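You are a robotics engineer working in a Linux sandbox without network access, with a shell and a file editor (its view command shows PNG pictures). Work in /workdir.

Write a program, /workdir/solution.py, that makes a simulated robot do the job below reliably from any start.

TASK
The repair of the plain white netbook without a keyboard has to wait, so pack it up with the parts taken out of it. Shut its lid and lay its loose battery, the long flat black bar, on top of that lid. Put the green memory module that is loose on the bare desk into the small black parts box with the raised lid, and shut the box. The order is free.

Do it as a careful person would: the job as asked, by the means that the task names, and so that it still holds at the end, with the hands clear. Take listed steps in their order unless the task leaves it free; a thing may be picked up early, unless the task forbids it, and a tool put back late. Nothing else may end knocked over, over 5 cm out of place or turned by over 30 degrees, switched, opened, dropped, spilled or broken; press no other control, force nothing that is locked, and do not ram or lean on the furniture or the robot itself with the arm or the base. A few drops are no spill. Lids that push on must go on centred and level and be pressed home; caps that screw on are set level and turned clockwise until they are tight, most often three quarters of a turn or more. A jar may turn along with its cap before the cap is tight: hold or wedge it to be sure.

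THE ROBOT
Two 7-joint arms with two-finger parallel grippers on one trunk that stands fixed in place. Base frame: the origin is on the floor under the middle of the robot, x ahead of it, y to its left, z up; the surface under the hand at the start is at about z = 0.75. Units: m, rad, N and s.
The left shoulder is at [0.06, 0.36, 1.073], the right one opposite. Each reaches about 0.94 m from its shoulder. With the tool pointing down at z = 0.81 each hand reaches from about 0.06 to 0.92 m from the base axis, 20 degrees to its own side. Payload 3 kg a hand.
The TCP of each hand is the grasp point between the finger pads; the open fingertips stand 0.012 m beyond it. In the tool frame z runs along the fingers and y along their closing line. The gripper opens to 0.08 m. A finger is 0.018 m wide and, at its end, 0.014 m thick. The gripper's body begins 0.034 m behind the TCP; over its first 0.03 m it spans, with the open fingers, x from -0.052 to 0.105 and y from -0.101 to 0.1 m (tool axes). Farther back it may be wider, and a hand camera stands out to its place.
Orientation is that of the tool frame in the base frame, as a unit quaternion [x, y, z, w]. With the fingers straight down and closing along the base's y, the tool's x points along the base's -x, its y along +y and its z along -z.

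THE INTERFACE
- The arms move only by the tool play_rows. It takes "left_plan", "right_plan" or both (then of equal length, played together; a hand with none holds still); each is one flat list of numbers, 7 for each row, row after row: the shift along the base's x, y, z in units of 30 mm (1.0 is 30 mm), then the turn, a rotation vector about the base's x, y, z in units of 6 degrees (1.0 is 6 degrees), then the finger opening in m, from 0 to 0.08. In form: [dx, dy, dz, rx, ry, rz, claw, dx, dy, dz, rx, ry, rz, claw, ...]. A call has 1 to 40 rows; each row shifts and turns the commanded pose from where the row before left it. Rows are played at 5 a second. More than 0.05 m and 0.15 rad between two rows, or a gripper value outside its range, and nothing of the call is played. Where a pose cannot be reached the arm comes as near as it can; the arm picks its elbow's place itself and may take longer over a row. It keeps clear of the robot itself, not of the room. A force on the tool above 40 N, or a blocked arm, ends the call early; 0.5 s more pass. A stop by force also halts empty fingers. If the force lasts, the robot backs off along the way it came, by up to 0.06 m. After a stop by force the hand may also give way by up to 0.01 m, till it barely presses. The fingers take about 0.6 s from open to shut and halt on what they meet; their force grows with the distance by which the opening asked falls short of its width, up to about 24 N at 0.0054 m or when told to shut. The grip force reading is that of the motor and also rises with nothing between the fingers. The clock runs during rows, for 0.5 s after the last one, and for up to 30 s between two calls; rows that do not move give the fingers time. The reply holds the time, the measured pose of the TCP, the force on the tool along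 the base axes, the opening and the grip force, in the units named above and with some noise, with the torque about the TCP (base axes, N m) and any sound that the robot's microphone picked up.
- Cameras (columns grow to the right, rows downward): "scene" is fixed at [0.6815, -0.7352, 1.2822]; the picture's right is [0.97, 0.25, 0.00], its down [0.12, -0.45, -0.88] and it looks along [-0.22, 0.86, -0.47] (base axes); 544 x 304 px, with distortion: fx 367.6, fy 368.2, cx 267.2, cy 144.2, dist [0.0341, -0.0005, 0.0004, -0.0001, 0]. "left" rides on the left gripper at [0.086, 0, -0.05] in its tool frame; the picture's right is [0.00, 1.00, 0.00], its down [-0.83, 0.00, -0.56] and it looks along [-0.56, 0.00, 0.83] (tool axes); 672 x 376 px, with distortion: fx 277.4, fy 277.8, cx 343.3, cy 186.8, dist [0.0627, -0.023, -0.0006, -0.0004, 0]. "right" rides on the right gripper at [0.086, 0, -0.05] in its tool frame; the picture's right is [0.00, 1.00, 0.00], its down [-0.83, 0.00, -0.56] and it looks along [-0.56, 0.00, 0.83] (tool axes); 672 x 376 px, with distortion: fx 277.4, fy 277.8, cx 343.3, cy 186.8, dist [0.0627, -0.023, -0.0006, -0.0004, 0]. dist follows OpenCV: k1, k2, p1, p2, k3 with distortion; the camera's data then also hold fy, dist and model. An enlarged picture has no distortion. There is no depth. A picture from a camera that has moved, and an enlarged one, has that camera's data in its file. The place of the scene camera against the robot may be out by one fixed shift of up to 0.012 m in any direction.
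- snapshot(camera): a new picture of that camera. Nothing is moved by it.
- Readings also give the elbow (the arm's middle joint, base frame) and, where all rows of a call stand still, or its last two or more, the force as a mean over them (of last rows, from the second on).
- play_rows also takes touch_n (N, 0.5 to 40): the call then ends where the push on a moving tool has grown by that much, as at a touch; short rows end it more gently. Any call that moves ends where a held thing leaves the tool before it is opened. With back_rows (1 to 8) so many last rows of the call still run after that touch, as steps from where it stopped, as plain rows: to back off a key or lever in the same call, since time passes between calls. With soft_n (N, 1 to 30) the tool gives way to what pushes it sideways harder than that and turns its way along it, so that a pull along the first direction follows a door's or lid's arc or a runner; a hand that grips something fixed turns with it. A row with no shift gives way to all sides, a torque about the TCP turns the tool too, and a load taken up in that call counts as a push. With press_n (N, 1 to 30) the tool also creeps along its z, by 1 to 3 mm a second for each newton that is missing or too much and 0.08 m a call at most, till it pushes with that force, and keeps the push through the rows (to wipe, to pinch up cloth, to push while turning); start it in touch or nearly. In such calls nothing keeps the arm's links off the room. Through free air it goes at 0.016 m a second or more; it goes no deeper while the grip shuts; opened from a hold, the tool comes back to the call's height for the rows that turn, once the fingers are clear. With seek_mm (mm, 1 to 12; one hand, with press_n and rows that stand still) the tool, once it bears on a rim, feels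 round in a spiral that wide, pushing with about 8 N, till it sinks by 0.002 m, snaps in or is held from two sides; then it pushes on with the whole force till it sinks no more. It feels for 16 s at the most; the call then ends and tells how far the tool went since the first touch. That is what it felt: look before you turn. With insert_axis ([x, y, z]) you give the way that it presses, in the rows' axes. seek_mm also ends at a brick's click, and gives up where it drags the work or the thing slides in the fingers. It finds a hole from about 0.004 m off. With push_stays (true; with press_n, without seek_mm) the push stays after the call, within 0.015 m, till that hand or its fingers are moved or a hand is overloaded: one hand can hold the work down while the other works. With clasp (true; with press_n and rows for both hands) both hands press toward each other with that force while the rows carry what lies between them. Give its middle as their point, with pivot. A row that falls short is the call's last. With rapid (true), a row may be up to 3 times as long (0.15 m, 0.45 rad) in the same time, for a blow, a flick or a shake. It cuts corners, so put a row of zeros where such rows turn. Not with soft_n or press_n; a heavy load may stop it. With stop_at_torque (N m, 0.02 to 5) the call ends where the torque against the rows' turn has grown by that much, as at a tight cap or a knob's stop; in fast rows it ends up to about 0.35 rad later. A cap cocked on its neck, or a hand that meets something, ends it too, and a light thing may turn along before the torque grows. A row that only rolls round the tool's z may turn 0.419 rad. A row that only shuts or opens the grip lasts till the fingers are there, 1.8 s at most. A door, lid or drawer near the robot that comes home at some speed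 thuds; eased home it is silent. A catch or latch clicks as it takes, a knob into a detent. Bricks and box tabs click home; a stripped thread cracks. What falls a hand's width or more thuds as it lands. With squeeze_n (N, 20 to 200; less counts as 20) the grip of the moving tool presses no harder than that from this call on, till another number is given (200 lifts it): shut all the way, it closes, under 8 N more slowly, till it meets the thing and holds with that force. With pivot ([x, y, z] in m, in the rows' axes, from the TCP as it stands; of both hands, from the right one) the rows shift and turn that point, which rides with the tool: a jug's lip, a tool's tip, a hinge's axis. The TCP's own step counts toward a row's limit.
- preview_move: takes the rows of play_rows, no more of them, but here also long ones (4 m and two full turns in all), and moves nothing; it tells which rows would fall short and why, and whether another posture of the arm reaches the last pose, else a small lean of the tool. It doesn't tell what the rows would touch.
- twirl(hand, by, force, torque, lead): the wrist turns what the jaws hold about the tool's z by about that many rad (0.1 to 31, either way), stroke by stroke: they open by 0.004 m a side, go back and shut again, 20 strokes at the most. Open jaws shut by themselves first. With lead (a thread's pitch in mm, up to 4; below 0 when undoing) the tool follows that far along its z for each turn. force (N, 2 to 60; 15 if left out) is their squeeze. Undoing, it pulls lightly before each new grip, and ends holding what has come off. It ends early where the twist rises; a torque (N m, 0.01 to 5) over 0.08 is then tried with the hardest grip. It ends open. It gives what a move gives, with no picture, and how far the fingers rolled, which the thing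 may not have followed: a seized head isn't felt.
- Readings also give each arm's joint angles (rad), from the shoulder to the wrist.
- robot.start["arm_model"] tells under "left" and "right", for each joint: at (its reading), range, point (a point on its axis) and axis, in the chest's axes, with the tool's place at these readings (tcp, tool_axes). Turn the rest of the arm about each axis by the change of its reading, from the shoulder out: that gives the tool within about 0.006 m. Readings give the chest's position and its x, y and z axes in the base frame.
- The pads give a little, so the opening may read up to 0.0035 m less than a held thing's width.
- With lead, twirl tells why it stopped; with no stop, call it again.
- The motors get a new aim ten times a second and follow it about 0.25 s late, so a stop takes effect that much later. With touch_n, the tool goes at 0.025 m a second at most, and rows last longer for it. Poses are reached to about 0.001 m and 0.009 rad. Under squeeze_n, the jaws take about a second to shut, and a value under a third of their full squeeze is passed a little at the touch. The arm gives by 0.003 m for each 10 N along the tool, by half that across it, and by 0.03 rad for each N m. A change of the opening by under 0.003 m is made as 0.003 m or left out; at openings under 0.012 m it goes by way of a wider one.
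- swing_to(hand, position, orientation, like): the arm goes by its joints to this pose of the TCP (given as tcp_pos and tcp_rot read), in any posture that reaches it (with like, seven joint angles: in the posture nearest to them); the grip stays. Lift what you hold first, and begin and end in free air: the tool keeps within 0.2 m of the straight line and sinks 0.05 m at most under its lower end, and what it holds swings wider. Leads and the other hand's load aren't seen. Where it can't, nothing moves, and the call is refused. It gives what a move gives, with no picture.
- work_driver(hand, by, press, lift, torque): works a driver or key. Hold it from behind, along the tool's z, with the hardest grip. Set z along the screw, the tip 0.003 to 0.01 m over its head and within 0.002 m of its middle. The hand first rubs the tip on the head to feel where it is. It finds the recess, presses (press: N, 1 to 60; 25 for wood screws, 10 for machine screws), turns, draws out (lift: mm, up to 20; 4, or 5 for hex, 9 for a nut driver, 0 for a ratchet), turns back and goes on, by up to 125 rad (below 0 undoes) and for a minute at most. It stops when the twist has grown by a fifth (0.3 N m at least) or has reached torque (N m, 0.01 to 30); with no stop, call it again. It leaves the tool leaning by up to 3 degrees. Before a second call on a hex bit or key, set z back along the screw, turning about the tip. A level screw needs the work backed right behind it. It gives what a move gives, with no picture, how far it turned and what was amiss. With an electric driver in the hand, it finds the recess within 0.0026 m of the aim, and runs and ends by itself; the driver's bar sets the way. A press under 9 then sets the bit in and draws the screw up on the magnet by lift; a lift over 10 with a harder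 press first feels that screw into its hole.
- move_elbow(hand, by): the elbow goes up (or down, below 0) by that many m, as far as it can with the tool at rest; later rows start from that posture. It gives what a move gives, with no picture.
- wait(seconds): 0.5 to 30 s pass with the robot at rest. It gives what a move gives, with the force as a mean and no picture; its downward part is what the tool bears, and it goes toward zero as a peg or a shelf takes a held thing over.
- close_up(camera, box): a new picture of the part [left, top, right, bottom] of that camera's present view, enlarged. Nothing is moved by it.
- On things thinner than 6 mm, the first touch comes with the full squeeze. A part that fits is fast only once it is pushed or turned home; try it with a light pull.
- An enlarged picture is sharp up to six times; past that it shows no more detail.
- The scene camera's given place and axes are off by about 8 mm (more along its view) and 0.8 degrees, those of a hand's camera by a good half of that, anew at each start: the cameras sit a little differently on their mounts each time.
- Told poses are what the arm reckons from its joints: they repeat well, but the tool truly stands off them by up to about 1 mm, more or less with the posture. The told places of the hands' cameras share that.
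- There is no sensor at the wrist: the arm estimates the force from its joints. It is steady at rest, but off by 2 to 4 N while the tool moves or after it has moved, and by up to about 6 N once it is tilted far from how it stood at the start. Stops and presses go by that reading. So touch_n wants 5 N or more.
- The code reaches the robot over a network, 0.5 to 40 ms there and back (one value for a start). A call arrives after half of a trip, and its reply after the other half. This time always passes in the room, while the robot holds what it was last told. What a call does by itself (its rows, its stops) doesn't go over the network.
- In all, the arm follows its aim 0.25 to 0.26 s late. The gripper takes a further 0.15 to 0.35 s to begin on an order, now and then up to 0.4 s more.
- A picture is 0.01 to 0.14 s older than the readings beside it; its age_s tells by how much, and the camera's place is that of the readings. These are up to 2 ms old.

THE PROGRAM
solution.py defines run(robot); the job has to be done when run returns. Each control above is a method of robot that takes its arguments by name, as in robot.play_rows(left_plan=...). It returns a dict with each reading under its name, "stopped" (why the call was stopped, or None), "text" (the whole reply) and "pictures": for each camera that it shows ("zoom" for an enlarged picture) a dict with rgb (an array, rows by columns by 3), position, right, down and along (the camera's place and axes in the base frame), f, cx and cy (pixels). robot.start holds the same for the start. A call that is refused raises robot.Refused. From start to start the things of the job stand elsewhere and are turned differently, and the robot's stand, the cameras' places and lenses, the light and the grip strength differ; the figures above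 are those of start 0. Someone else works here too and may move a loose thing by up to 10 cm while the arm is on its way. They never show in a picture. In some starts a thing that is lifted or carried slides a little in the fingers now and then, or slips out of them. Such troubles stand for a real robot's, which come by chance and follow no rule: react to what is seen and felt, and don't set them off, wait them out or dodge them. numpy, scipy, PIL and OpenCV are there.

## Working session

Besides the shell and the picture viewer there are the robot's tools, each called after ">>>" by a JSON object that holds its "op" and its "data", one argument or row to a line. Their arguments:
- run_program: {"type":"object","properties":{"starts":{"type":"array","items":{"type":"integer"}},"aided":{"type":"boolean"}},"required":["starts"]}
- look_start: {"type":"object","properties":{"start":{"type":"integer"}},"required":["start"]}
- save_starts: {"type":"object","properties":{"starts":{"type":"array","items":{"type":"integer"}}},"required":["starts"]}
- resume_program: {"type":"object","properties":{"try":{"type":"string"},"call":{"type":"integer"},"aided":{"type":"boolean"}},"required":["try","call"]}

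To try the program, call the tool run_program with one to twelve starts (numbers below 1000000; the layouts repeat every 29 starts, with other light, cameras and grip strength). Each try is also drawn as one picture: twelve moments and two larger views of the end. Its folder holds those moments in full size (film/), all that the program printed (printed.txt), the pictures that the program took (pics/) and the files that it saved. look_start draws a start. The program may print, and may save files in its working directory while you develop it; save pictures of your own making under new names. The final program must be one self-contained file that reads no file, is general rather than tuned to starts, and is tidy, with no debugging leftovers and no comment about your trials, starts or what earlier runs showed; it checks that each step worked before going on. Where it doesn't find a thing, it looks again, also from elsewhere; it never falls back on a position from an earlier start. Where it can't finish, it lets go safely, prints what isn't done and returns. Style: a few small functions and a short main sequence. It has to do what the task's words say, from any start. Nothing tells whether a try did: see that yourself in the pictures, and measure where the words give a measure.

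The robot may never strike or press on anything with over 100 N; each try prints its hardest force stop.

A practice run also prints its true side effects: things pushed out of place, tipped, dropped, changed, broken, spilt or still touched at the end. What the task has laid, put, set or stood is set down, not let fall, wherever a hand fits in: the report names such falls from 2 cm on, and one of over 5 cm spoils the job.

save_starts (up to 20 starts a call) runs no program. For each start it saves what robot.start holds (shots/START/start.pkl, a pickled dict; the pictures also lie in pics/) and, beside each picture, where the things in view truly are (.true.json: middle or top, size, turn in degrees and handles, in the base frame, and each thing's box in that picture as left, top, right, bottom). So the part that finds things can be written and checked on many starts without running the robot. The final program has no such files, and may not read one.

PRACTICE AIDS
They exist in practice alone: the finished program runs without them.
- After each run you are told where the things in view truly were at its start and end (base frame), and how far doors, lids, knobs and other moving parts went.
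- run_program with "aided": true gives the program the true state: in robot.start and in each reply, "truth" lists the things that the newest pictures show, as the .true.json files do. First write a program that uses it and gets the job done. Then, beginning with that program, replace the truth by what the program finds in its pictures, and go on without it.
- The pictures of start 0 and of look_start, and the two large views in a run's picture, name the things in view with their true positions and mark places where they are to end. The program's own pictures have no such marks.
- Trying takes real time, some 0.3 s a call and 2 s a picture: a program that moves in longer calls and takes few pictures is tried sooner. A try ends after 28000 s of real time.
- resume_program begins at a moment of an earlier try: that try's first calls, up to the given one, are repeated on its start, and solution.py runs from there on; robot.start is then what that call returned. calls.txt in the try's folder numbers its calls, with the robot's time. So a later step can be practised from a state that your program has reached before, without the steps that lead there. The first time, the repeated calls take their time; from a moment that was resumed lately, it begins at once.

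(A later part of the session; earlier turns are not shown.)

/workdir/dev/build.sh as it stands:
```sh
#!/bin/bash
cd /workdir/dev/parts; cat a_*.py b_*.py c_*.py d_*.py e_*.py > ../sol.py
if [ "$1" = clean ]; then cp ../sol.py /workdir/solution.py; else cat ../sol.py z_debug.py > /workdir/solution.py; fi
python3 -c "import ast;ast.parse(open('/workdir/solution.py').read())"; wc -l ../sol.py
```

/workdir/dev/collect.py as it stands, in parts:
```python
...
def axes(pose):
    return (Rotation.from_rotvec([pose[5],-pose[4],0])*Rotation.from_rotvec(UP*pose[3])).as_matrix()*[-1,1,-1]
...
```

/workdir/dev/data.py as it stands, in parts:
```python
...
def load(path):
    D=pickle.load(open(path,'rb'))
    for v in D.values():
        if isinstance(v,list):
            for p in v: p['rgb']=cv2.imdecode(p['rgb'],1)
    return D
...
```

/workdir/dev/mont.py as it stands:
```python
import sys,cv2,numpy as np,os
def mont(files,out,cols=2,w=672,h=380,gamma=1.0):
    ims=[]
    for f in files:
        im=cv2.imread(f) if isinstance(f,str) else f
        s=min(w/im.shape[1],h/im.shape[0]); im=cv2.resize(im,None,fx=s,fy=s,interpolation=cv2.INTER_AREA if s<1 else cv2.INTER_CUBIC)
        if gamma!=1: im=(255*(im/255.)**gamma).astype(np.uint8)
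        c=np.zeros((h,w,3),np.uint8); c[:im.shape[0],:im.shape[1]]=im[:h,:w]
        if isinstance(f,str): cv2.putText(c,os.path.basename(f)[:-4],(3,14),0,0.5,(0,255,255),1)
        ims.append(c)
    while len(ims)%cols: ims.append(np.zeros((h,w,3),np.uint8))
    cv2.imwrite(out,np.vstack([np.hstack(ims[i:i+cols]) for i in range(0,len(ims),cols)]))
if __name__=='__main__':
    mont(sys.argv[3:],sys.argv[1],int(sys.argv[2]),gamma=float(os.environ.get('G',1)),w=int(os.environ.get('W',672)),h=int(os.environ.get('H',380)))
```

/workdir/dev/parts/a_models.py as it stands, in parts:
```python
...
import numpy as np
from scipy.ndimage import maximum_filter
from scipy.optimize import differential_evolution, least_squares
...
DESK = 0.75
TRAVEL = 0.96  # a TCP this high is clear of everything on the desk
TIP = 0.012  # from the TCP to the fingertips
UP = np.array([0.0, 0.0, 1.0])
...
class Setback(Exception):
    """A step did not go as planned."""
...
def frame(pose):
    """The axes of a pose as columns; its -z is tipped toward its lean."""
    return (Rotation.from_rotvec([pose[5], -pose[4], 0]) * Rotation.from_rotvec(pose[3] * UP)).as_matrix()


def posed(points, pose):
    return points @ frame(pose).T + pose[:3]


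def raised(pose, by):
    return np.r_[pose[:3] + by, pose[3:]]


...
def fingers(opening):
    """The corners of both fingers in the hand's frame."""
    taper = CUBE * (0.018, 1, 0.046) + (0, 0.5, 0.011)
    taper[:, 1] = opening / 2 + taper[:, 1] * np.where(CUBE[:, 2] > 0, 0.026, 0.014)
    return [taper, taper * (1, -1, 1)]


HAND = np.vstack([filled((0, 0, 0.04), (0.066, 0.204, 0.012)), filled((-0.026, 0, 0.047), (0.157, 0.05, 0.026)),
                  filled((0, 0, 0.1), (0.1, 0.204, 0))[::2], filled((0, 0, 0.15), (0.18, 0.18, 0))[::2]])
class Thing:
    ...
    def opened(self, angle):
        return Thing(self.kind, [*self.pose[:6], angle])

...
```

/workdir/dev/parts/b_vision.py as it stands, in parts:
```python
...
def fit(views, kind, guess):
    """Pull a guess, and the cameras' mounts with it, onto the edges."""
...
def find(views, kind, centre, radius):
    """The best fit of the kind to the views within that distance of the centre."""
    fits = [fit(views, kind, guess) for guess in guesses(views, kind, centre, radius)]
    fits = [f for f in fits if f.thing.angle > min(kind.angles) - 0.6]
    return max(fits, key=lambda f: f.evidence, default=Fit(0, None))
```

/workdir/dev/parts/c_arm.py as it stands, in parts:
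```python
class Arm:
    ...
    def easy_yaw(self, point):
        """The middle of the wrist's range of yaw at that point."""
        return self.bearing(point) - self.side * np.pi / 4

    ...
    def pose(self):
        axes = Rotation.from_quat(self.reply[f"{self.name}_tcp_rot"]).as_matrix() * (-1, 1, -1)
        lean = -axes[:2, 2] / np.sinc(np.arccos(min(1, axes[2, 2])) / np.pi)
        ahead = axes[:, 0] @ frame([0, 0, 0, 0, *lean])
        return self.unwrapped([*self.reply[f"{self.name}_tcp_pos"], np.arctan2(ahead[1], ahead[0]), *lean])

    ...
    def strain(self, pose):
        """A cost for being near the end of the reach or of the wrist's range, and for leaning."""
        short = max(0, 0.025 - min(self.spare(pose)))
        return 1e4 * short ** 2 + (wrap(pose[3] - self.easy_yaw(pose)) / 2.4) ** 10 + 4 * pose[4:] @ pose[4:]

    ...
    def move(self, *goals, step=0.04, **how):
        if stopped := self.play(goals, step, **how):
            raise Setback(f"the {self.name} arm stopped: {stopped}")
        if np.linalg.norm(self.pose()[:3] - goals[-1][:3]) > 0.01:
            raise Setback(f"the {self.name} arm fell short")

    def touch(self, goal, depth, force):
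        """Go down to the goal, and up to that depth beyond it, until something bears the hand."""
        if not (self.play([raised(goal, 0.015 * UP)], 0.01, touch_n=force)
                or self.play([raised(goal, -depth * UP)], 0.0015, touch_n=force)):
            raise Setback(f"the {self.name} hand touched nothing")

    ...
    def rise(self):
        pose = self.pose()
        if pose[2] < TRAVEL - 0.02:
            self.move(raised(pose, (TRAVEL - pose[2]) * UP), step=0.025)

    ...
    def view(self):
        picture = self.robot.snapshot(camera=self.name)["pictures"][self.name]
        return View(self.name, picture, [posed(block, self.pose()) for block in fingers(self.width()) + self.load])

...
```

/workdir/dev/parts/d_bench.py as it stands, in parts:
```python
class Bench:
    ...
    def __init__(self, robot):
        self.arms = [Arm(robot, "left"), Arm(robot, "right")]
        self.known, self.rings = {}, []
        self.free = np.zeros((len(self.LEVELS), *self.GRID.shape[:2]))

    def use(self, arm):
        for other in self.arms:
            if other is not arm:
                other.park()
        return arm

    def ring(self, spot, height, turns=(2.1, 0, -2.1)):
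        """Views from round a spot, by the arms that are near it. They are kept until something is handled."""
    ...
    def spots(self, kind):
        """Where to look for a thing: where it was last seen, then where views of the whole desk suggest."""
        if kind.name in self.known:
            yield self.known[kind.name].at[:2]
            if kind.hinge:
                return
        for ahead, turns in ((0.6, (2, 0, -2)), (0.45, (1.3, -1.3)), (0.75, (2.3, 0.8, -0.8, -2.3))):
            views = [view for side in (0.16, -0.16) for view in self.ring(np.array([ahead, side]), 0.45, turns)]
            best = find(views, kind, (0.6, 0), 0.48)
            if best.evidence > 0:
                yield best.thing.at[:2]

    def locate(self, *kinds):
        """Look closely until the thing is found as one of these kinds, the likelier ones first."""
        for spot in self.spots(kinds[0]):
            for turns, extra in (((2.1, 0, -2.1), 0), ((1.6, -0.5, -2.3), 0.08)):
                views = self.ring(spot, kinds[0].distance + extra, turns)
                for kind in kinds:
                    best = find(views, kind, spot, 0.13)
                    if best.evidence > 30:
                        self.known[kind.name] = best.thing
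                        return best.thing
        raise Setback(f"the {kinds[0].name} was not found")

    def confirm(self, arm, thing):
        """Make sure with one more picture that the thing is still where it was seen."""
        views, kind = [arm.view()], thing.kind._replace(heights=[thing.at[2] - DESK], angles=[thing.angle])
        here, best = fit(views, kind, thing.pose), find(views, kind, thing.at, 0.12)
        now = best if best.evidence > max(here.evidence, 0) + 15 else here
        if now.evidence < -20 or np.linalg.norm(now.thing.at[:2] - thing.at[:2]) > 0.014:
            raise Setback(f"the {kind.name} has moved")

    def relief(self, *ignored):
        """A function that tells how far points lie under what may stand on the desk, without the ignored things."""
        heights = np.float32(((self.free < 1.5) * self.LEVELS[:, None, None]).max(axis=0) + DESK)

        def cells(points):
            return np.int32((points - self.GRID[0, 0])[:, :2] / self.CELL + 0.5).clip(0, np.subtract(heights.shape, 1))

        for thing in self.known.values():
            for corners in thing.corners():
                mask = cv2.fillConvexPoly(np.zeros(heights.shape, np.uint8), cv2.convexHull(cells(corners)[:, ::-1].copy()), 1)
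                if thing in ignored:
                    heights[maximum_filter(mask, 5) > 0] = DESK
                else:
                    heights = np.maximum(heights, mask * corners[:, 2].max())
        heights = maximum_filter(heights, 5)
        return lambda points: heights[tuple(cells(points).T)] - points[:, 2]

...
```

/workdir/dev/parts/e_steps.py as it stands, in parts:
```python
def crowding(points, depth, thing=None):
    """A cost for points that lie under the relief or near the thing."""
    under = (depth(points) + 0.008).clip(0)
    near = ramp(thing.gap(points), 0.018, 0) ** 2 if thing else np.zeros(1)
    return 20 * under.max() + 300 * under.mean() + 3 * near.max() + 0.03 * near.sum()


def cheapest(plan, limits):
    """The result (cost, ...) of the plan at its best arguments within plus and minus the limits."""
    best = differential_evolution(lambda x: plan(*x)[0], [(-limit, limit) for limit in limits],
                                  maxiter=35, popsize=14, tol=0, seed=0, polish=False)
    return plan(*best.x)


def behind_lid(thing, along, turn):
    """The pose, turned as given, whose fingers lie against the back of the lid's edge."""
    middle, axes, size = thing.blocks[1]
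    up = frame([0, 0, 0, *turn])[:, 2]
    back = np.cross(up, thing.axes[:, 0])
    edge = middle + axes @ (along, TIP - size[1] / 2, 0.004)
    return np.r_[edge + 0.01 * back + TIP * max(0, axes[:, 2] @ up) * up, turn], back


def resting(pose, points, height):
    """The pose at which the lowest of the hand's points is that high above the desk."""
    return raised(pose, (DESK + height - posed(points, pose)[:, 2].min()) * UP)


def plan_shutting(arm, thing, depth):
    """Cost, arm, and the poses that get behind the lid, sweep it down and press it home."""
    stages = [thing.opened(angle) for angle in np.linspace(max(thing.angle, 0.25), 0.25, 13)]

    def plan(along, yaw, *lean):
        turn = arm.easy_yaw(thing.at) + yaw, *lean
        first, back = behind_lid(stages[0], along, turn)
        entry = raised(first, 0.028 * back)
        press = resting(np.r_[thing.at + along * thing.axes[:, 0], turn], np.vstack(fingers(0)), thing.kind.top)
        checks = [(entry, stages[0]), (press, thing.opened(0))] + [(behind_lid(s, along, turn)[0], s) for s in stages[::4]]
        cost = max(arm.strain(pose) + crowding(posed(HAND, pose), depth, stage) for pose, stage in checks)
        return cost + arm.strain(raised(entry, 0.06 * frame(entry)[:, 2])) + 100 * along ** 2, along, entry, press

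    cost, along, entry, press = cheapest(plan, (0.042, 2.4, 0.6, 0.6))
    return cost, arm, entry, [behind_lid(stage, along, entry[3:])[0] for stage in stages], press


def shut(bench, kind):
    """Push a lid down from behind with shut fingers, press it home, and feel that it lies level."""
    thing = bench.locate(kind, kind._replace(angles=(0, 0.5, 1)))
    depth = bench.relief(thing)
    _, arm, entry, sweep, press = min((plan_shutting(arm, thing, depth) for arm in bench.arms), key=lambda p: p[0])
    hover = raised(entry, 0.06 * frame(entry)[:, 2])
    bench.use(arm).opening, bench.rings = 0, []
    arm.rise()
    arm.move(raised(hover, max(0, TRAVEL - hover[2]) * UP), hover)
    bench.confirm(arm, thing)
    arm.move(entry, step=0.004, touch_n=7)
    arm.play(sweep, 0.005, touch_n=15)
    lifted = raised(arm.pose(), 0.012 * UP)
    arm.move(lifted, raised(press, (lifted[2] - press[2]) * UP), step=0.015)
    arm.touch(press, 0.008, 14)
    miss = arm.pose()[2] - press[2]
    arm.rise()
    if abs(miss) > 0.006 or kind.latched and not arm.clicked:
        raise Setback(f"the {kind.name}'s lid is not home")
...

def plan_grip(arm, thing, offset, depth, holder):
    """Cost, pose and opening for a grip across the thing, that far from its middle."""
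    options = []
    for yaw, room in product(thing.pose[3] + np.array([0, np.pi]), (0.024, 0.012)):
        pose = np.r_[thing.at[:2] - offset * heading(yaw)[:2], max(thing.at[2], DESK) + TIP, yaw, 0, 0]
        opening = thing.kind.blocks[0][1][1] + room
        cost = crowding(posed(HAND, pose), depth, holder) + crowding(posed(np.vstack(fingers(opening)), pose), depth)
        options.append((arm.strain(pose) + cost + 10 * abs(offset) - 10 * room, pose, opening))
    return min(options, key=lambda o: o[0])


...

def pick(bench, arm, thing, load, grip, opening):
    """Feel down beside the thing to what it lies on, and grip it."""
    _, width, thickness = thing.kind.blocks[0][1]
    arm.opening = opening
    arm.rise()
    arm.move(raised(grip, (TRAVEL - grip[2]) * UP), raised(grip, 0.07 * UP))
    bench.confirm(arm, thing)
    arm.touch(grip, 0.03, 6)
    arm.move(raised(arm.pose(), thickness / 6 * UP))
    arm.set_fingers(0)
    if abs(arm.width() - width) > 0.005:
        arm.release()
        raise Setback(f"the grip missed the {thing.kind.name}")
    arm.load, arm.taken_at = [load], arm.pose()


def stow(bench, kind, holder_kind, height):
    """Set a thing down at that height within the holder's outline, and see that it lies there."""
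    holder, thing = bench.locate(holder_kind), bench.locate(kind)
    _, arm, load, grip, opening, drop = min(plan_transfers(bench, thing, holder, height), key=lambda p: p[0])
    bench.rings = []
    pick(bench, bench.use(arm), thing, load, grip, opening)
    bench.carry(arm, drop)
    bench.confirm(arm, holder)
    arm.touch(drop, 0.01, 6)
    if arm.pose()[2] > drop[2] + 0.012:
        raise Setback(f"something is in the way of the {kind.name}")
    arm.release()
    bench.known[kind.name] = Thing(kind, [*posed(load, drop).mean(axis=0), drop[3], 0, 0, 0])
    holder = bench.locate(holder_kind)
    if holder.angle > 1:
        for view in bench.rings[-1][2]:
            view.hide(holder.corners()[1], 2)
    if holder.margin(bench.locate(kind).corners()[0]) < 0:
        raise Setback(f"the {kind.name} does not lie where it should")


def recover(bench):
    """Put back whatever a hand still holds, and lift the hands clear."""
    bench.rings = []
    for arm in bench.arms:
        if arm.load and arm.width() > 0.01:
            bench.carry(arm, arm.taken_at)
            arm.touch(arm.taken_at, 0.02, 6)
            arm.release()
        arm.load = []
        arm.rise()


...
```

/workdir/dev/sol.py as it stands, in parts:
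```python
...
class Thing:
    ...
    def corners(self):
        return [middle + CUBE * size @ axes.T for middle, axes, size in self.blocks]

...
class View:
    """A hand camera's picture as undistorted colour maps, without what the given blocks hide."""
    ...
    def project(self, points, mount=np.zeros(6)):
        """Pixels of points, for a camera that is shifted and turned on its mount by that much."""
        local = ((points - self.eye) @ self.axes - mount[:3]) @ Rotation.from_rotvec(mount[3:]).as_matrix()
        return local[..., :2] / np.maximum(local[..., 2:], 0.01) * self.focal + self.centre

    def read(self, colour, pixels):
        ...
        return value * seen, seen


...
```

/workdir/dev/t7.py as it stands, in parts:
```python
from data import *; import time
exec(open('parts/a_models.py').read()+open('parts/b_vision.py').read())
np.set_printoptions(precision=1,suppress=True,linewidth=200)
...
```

```bash
cd /workdir/runs/009_start0; grep -v " view " log.txt | cut -c1-230
```

```text
   17 find netbook 6 views r 0.48 -> 206 [ 0.32   0.203  0.75   5.209  0.004 -0.001  2.35 ]
   26 find netbook 3 views r 0.13 -> 231 [ 0.32   0.202  0.75   5.21  -0.006 -0.008  2.321]
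   29 plan_shut left 0.36 entry [ 0.538  0.303  0.898 -2.394 -0.072 -0.007] press [ 0.328  0.187  0.801 -2.394 -0.072 -0.007]
   31 plan_shut right 0.94 entry [0.547 0.287 0.905 3.488 0.109 0.073] press [0.336 0.172 0.801 3.488 0.109 0.073]
   35 confirm netbook here 12 [-0.051 -0.001 -0.024  0.076  0.002  0.005  0.058]
   36 find netbook 1 views r 0.12 -> 17 [0.264 0.198 0.725 5.269 0.003 0.005 2.406]
   36 PRINT Setback: the netbook has moved
   44 find netbook 3 views r 0.13 -> 220 [ 0.32   0.202  0.75   5.209 -0.008 -0.008  2.321]
   47 plan_shut left 0.33 entry [ 0.537  0.305  0.897 -2.158 -0.096 -0.015] press [ 0.326  0.19   0.802 -2.158 -0.096 -0.015]
   49 plan_shut right 0.71 entry [0.548 0.284 0.904 3.305 0.035 0.121] press [0.337 0.17  0.802 3.305 0.035 0.121]
   52 confirm netbook here 14 [-0.057  0.    -0.027  0.162  0.007  0.005  0.096]
   53 find netbook 1 views r 0.12 -> 3 [0.257 0.162 0.743 5.188 0.001 0.001 2.396]
   53 PRINT Setback: the netbook has moved
   62 find netbook 3 views r 0.13 -> 215 [ 0.32   0.202  0.75   5.21  -0.006 -0.005  2.329]
   64 plan_shut left 0.33 entry [ 0.54   0.3    0.897 -2.35  -0.069 -0.016] press [ 0.329  0.185  0.801 -2.35  -0.069 -0.016]
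   67 plan_shut right 0.73 entry [0.549 0.283 0.903 3.304 0.045 0.114] press [0.338 0.168 0.802 3.304 0.045 0.114]
   70 confirm netbook here 8 [-0.043  0.001 -0.021  0.099  0.001  0.004  0.043]
   71 find netbook 1 views r 0.12 -> 8 [0.272 0.207 0.728 5.374 0.004 0.004 2.413]
   71 PRINT Setback: the netbook has moved
   79 find netbook 3 views r 0.13 -> 216 [ 0.32   0.202  0.75   5.209 -0.007 -0.007  2.322]
   81 plan_shut left 0.31 entry [ 0.539  0.301  0.898 -2.341 -0.07  -0.007] press [ 0.328  0.186  0.801 -2.341 -0.07  -0.007]
   84 plan_shut right 0.69 entry [0.548 0.284 0.904 3.249 0.038 0.118] press [0.337 0.169 0.802 3.249 0.038 0.118]
   87 confirm netbook here 14 [-0.056 -0.004 -0.027  0.06   0.003  0.005  0.065]
   88 find netbook 1 views r 0.12 -> -3 [0.292 0.047 0.761 3.721 0.    0.001 2.721]
   88 PRINT Setback: the netbook has moved
   97 find netbook 3 views r 0.13 -> 216 [ 0.32   0.202  0.75   5.21  -0.007 -0.007  2.325]
   99 plan_shut left 0.31 entry [ 0.539  0.301  0.897 -2.343 -0.071 -0.01 ] press [ 0.328  0.186  0.801 -2.343 -0.071 -0.01 ]
  102 plan_shut right 0.69 entry [0.548 0.284 0.903 3.249 0.037 0.12 ] press [0.337 0.169 0.802 3.249 0.037 0.12 ]
  105 confirm netbook here -9 [-0.009  0.005 -0.003  0.021 -0.001  0.001  0.004]
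  106 find netbook 1 views r 0.12 -> 9 [ 0.277  0.1    0.753  3.941  0.001 -0.     2.553]
  108 play left t 162.8 {'touch_n': 7} at [ 0.539  0.301  0.896 -2.34  -0.074 -0.005] F [-1.2, 1.4, -0.9] open 0.0 None  
  109 play left t 164.8 {'touch_n': 15} at [ 0.52   0.29   0.901 -2.349 -0.071 -0.012] F [0.3, 2.0, -1.4] open 0.0 stopped in row 7 (left hand): the force on the tool changed by as much  
  113 play left t 170.1 {'touch_n': 14} at [ 0.328  0.185  0.906 -2.34  -0.072 -0.015] F [2.0, 2.8, -1.7] open 0.0 stopped in row 2 (left hand): the force on the tool changed by as much  
  114 PRINT Setback: the netbook's lid is not home
  114 PRINT Not done: shut the netbook
  114 PRINT Not done: lay the battery on its lid
  147 find parts box 6 views r 0.48 -> 121 [ 0.731 -0.015  0.75   1.124  0.003  0.004  1.729]
  184 find parts box 6 views r 0.13 -> 216 [ 0.733 -0.015  0.749  1.129 -0.009  0.01   1.754]
  186 find memory module 6 views r 0.48 -> 36 [ 0.337 -0.151  0.743  1.556  0.001  0.     0.   ]
  205 find memory module 3 views r 0.13 -> 66 [ 0.34  -0.15   0.742  1.573 -0.    -0.    -0.   ]
  205 plan_grip left 0 12.57 [ 0.34  -0.15   0.762  4.715  0.     0.   ] 0.041999999999999996
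  206    plan_drop 2.19 [ 0.737 -0.019  0.771 -3.527  0.017  0.059] gap 0.011 margin 0.015 spare 0.022
  206 plan_grip left -0.02 6.07 [ 0.34  -0.17   0.762  4.715  0.     0.   ] 0.041999999999999996
  207    plan_drop 2.68 [ 0.748 -0.022  0.779 -0.447  0.142 -0.099] gap 0.004 margin 0.020 spare 0.046
  207 plan_grip left 0.02 11.64 [ 0.34  -0.17   0.762  1.573  0.     0.   ] 0.041999999999999996
  208    plan_drop 0.93 [ 0.75  -0.024  0.773 -3.417  0.061 -0.031] gap 0.019 margin 0.019 spare 0.024
  208 plan_grip right 0 12.93 [ 0.34  -0.15   0.762  1.573  0.     0.   ] 0.041999999999999996
  208    plan_drop 0.44 [ 0.736 -0.016  0.774  2.701 -0.12   0.071] gap 0.016 margin 0.020 spare 0.027
  208 plan_grip right -0.02 13.9 [ 0.34  -0.17   0.762  4.715  0.     0.   ] 0.041999999999999996
  209    plan_drop 2.75 [ 0.748 -0.021  0.779 -0.444  0.146 -0.09 ] gap 0.005 margin 0.020 spare 0.051
  209 plan_grip right 0.02 6.25 [ 0.34  -0.17   0.762  1.573  0.     0.   ] 0.041999999999999996
  210    plan_drop 0.23 [ 0.751 -0.024  0.769  2.7    0.     0.001] gap 0.025 margin 0.021 spare 0.031
  218 confirm memory module here 34 [ 0.003  0.007 -0.003 -0.008  0.     0.002  0.   ]
  218 find memory module 1 views r 0.12 -> 34 [ 0.343 -0.143  0.739  1.564  0.     0.002  0.   ]
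  220 play right t 274.2 {'touch_n': 6} at [ 0.342 -0.171  0.777  1.568 -0.003  0.   ] F [-1.0, -0.3, 2.7] open 0.042 None  
  222 play right t 277.1 {'touch_n': 6} at [ 0.341 -0.17   0.762  1.565 -0.003  0.   ] F [0.2, 0.1, 2.6] open 0.042 stopped in row 12 (right hand): the force on the tool changed by as mu  
  224 play right t 279.4 {} at [ 0.341 -0.17   0.762  1.576 -0.003 -0.   ] F [0.2, 0.2, 1.8] open 0.0298 None  
  228 play right t 283.2 {} at [ 0.341 -0.17   0.866  1.576 -0.003 -0.   ] F [-0.3, 0.5, 0.6] open 0.0298 None  
  233 play right t 287.5 {} at [ 0.751 -0.024  0.927  2.69   0.002 -0.002] F [0.8, -0.3, -0.3] open 0.0298 None  
  234 confirm parts box here 32 [ 0.004  0.001  0.001 -0.008 -0.003 -0.001  0.005]
  235 find parts box 1 views r 0.12 -> 26 [ 0.737 -0.013  0.749  1.124 -0.003 -0.001  1.758]
  242 play right t 294.8 {'touch_n': 6} at [ 0.751 -0.024  0.784  2.706  0.001  0.006] F [0.6, -0.1, 0.7] open 0.0298 None  
  246 play right t 298.2 {'touch_n': 6} at [ 0.751 -0.023  0.769  2.7    0.    -0.   ] F [-0.3, 1.7, 0.3] open 0.0298 stopped in row 14 (right hand): the force on the tool changed by as mu  
  247 play right t 299.1 {} at [ 0.751 -0.023  0.769  2.7    0.    -0.   ] F [-0.4, 1.5, 0.0] open 0.0418 None  
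  248 play right t 300.4 {} at [ 0.751 -0.023  0.769  2.7    0.    -0.   ] F [-0.3, 1.7, 0.1] open 0.0418 None  
  284 find parts box 6 views r 0.13 -> 224 [ 0.733 -0.015  0.749  1.129 -0.009  0.01   1.752]
  286 find memory module 6 views r 0.13 -> 117 [ 0.734 -0.012  0.762  2.688  0.     0.    -0.   ]
  323 find parts box 6 views r 0.13 -> 214 [ 0.733 -0.015  0.749  1.13  -0.007  0.01   1.751]
  325 plan_shut left 0.06 entry [ 0.63   0.036  0.873 -0.551  0.077 -0.045] press [ 0.734 -0.012  0.798 -0.551  0.077 -0.045]
  328 plan_shut right 0.0 entry [ 0.629  0.034  0.876  1.185  0.    -0.   ] press [ 0.733 -0.015  0.797  1.185  0.    -0.   ]
  337 confirm parts box here 30 [ 0.005 -0.001 -0.     0.003  0.001 -0.002  0.017]
  338 find parts box 1 views r 0.12 -> 34 [ 0.738 -0.016  0.748  1.132  0.001 -0.001  1.753]
  342 play right t 397.8 {'touch_n': 7} at [0.63  0.033 0.876 1.184 0.002 0.001] F [1.7, 0.9, 0.8] open 0.0 None  
  351 play right t 407.4 {'touch_n': 15} at [ 0.758 -0.026  0.82   1.184  0.002  0.001] F [-0.1, 0.6, 1.2] open 0.0 None  
  353 play right t 410.3 {'touch_n': 14} at [ 0.734 -0.015  0.812  1.184 -0.006 -0.009] F [-0.8, 0.6, 0.7] open 0.0 None  
  357 play right t 414.2 {'touch_n': 14} at [ 0.733 -0.014  0.797  1.184  0.001  0.006] F [0.9, 0.5, 3.4] open 0.0 stopped in row 17 (right hand): the force on the tool changed by as mu CLICK 
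  361 end
```

View /workdir/runs/009_start0/film.png

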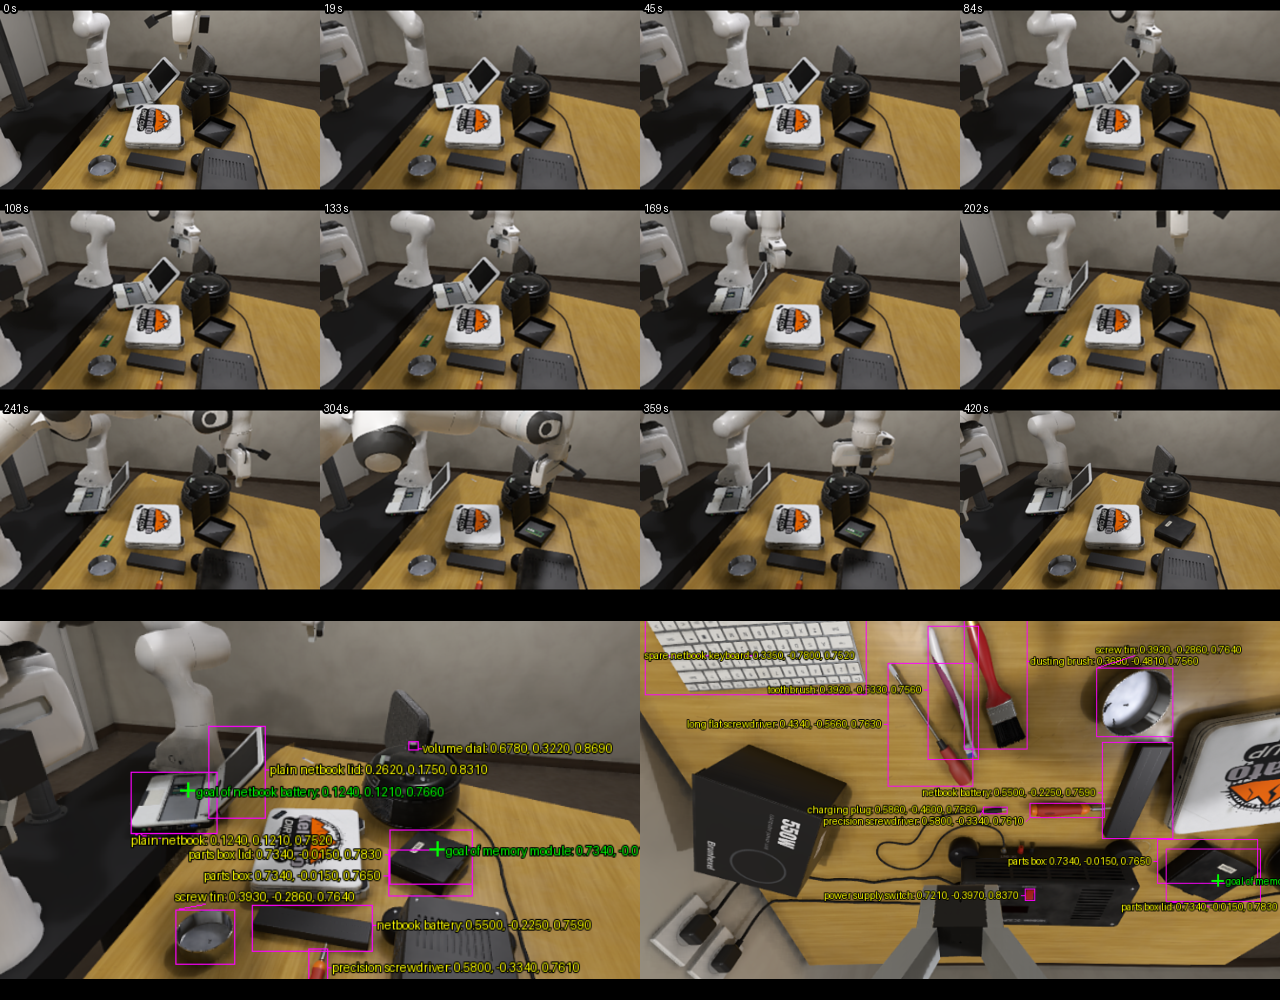

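```bash
cd /workdir/dev; cat > v.py <<'E'
import sys,pickle,cv2,numpy as np,glob
from mont import mont
exec(open('/workdir/dev/sol.py').read())
np.set_printoptions(precision=3,suppress=True,linewidth=200)
def views(run):
    out=[]
    for cam,p,h in pickle.load(open(glob.glob(f'/workdir/runs/{run}*')[0]+'/views.pkl','rb')):
        p['rgb']=cv2.imdecode(p['rgb'],1); out.append((cam,p,h))
    return out
def show(vs,things=(),cols=3,w=560,maps=True):
    ims=[]
    for cam,p,h in vs:
        v=View(cam,p,h); a=p['rgb'][...,::-1].copy()
        m=(np.dstack([v.maps['white'],v.maps['green'],v.maps['wood']])*255*(.4+.6*v.seen[...,None])+60*(1-v.seen[...,None])).astype(np.uint8)
        for t in things:
            for b in t.corners(): cv2.polylines(m,[cv2.convexHull(np.int32(v.project(b)*16))],True,(0,255,255),1,16,4)
        ims.append(np.vstack([a,m]) if maps else a)
    mont(ims,'/workdir/view/m.png',cols,w,int(w*ims[0].shape[0]/672))
if __name__=='__main__':
    V=views(sys.argv[1]); show([V[int(i)] for i in sys.argv[2].split(',')])
E
grep -B1 confirm ../runs/009_start0/log.txt | grep view; python3 v.py 009_start0 9,$(grep -B1 confirm ../runs/009_start0/log.txt | grep view | tail -3 | head -2| awk '{print $3}' | paste -sd,)
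```

```text
   35 view 9 left [0.61  0.362 1.004]
   52 view 13 left [0.594 0.378 1.002]
   70 view 17 left [0.609 0.363 1.003]
   87 view 21 left [0.607 0.363 1.004]
  105 view 25 left [0.607 0.365 1.002]
  218 view 41 right [ 0.34  -0.257  0.884]
  234 view 42 right [ 0.828 -0.062  0.978]
  336 view 55 right [ 0.596 -0.047  0.987]
```

View /workdir/view/m.png

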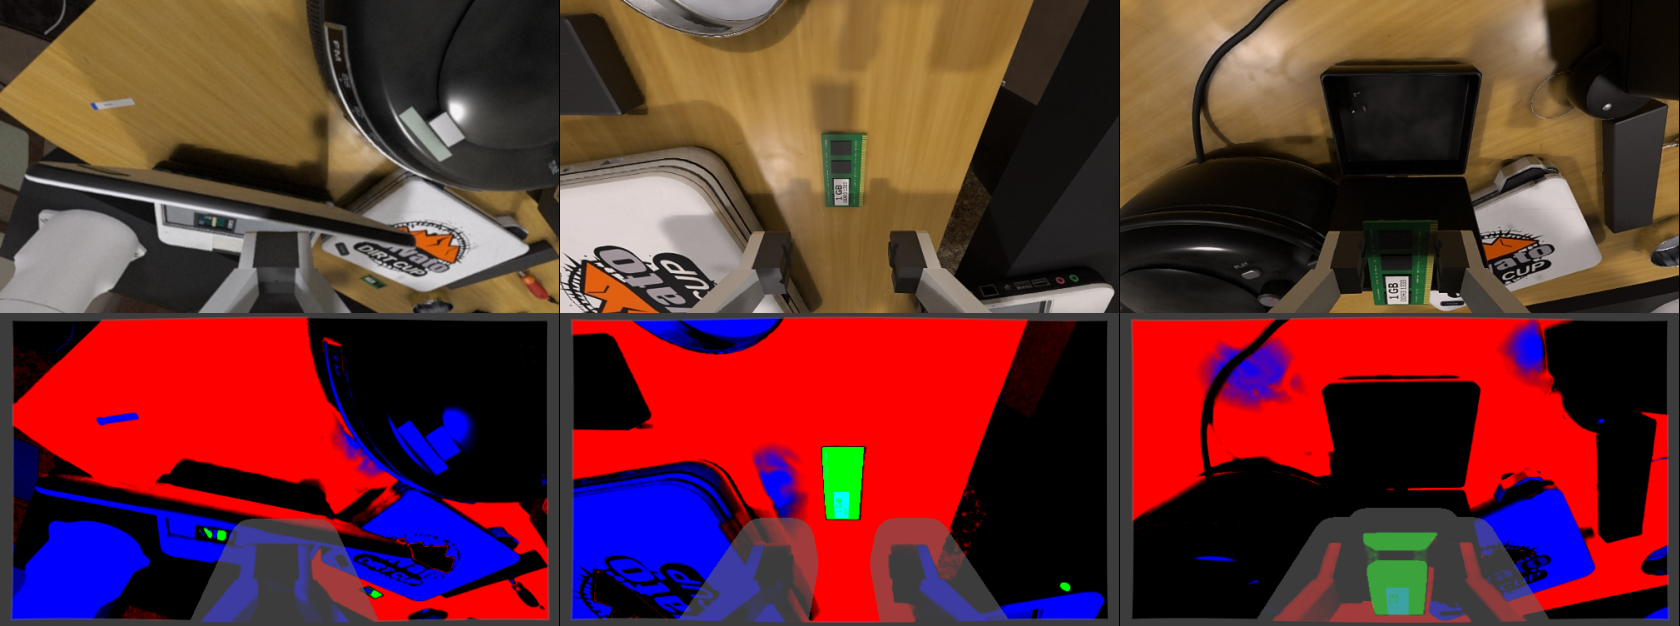

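```bash
cd /workdir/dev; python3 - <<'E'
def sub(f,*pairs):
    s=open('parts/'+f).read()
    for a,b in zip(pairs[::2],pairs[1::2]):
        assert s.count(a)==1,(f,a,s.count(a)); s=s.replace(a,b)
    open('parts/'+f,'w').write(s)
e=open('parts/e_steps.py').read()
sub('e_steps.py',e[e.index("def behind_lid"):e.index("def resting")],'''def behind_lid(thing, along, turn, clear=0):
    """The pose, turned as given, whose shut fingers lie against the back of the lid near its edge."""
    (middle, axes, size), hand = thing.blocks[1], frame([0, 0, 0, *turn])
    up, outward = hand[:, 2], -axes[:, 1]
    back = np.cross(up, thing.axes[:, 0])
    edge = middle + axes @ (along, -size[1] / 2, thing.kind.top - thing.kind.blocks[1][0][2])
    tip = edge - 0.022 * (up if outward @ back > 0 else outward)
    return np.r_[tip + (abs(back @ hand) @ (0.009, 0.016, 0) + clear) * back + TIP * up, turn]


''',
e[e.index("def plan_shutting"):e.index("def plan_grip")],'''def plan_shutting(arm, thing, depth):
    """Cost, arm, the poses that get behind the lid and sweep it down, and the pose that presses it home."""
    stages = [thing.opened(angle) for angle in np.linspace(max(thing.angle, 0.25), 0.25, 13)]
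    wider = thing.opened(stages[0].angle + 0.016 / thing.blocks[1][2][1])

    def plan(along, yaw, *lean):
        turn = arm.easy_yaw(thing.at) + yaw, *lean
        entry = behind_lid(wider, along, turn, 0.008)
        press = resting(np.r_[thing.at + along * thing.axes[:, 0], turn], np.vstack(fingers(0)), thing.kind.top)
        checks = [(entry, stages[0]), (press, thing.opened(0))] + [(behind_lid(s, along, turn), s) for s in stages[::4]]
        cost = max(arm.strain(pose) + crowding(posed(HAND, pose), depth, stage) for pose, stage in checks)
        cost += arm.strain(raised(entry, 0.06 * frame(entry)[:, 2])) + 100 * along ** 2 + np.cos(turn[0] - thing.pose[3]) ** 2
        return cost, along, entry, press

    cost, along, entry, press = cheapest(plan, (0.042, 2.4, 0.6, 0.6))
    return cost, arm, entry, [behind_lid(stage, along, entry[3:]) for stage in stages], press


def shut(bench, kind):
    """Push a lid down from behind with shut fingers, press it home, and feel that it lies level."""
    thing = bench.locate(kind, kind._replace(angles=(0, 0.5, 1)))
    depth = bench.relief(thing)
    _, arm, entry, sweep, press = min((plan_shutting(arm, thing, depth) for arm in bench.arms), key=lambda p: p[0])
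    bench.approach(arm, raised(entry, 0.06 * frame(entry)[:, 2]), 0, thing)
    arm.move(entry, step=0.004, touch_n=7)
    arm.move(*sweep, step=0.004, touch_n=14)
    lifted = raised(sweep[-1], 0.008 * UP)
    arm.move(lifted, raised(press, (lifted[2] - press[2]) * UP), touch_n=7)
    arm.touch(press, 0.008, 14)
    if abs(arm.pose()[2] - press[2]) > 0.006 or kind.latched and not arm.clicked:
        raise Setback(f"the {kind.name}'s lid is not home")
    bench.known[kind.name] = thing.opened(0)


''',
'''    arm.opening = opening
    arm.rise()
    arm.move(raised(grip, (TRAVEL - grip[2]) * UP), raised(grip, 0.07 * UP))
    bench.confirm(arm, thing)
''','''    bench.approach(arm, raised(grip, 0.07 * UP), opening, thing)
''',
'''    bench.rings = []
    pick(bench, bench.use(arm), thing''','''    pick(bench, arm, thing''',
'''    bench.rings = []
    for arm in bench.arms:''','''    for arm in bench.arms:''')
d=open('parts/d_bench.py').read()
sub('d_bench.py',d[d.index("    def confirm"):d.index("    def relief")],'''    def confirm(self, arm, thing):
        """Check with one more picture that the thing is still there, unless a second look has just found it there."""
        if any(np.linalg.norm(thing.at[:2] - doubted.at[:2]) < 0.008 for doubted in self.doubted):
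            return
        views, kind = [arm.view()], thing.kind._replace(heights=[thing.at[2] - DESK], angles=[thing.angle])
        here, best = fit(views, kind, thing.pose), find(views, kind, thing.at, 0.12)
        now = best if best.evidence > here.evidence + 10 else here
        if here.evidence < -15 or now.evidence > 20 and np.linalg.norm(now.thing.at[:2] - thing.at[:2]) > 0.012:
            self.doubted.append(thing)
            raise Setback(f"the {kind.name} seems to have moved")

    def approach(self, arm, pose, opening, thing):
        """Bring a hand down to a pose above the thing that it is to work on."""
        self.use(arm).rise()
        arm.opening, self.rings = opening, []
        arm.move(raised(pose, max(0, TRAVEL - pose[2]) * UP))
        arm.move(pose, step=0.01, touch_n=8)
        self.confirm(arm, thing)

''',
"self.known, self.rings = {}, []","self.known, self.doubted, self.rings, self.overview = {}, [], [], []",
d[d.index("        for ahead, turns"):d.index("    def locate")],'''        for ahead, turns in ((0.6, (2, 0, -2)), (0.45, (1.3, -1.3)), (0.75, (2.3, 0.8, -0.8, -2.3))):
            if kind.name in self.known or not self.overview or ahead != 0.6:
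                self.overview = [view for side in (0.16, -0.16) for view in self.ring(np.array([ahead, side]), 0.45, turns)]
            best = find(self.overview, kind, (0.6, 0), 0.48)
            if best.evidence > 0:
                yield best.thing.at[:2]

''',
d[d.index("    def relief"):d.index("        heights = maximum_filter(heights, 5)")],'''    def cells(self, points):
        return np.int32((points - self.GRID[0, 0])[:, :2] / self.CELL + 0.5).clip(0, np.array(self.GRID.shape[:2]) - 1)

    def footprint(self, points):
        hull = cv2.convexHull(self.cells(points)[:, ::-1].copy())
        return cv2.fillConvexPoly(np.zeros(self.GRID.shape[:2], np.uint8), hull, 1)

    def relief(self, *ignored):
        """A function that tells how far points lie under what may stand on the desk, without the ignored things."""
        desk = cv2.erode(self.footprint(self.GRID[minimum_filter(self.free[0], 9) > 1.5]), np.ones((3, 3)))
        heights = DESK + desk * ((self.free < 1.5) * self.LEVELS[:, None, None]).max(axis=0)
        for thing in self.known.values():
            for corners in thing.corners():
                if thing in ignored:
                    heights[maximum_filter(self.footprint(corners), 5) > 0] = DESK
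                else:
                    heights = np.maximum(heights, self.footprint(corners) * corners[:, 2].max())
''',"heights[tuple(cells(points).T)]","heights[tuple(self.cells(points).T)]")
sub('a_models.py',"import maximum_filter","import maximum_filter, minimum_filter")
open('sub.py','w').write('''def sub(f,*pairs):
    s=open('/workdir/dev/parts/'+f).read()
    for a,b in zip(pairs[::2],pairs[1::2]):
        if isinstance(a,tuple): i=s.index(a[0]); j=s.index(a[1],i) if a[1] else len(s); s=s[:i]+b+s[j:]; continue
        assert s.count(a)==1,(f,a,s.count(a)); s=s.replace(a,b)
    open('/workdir/dev/parts/'+f,'w').write(s)
''')
E
./build.sh
```

```text
646 ../sol.py
```

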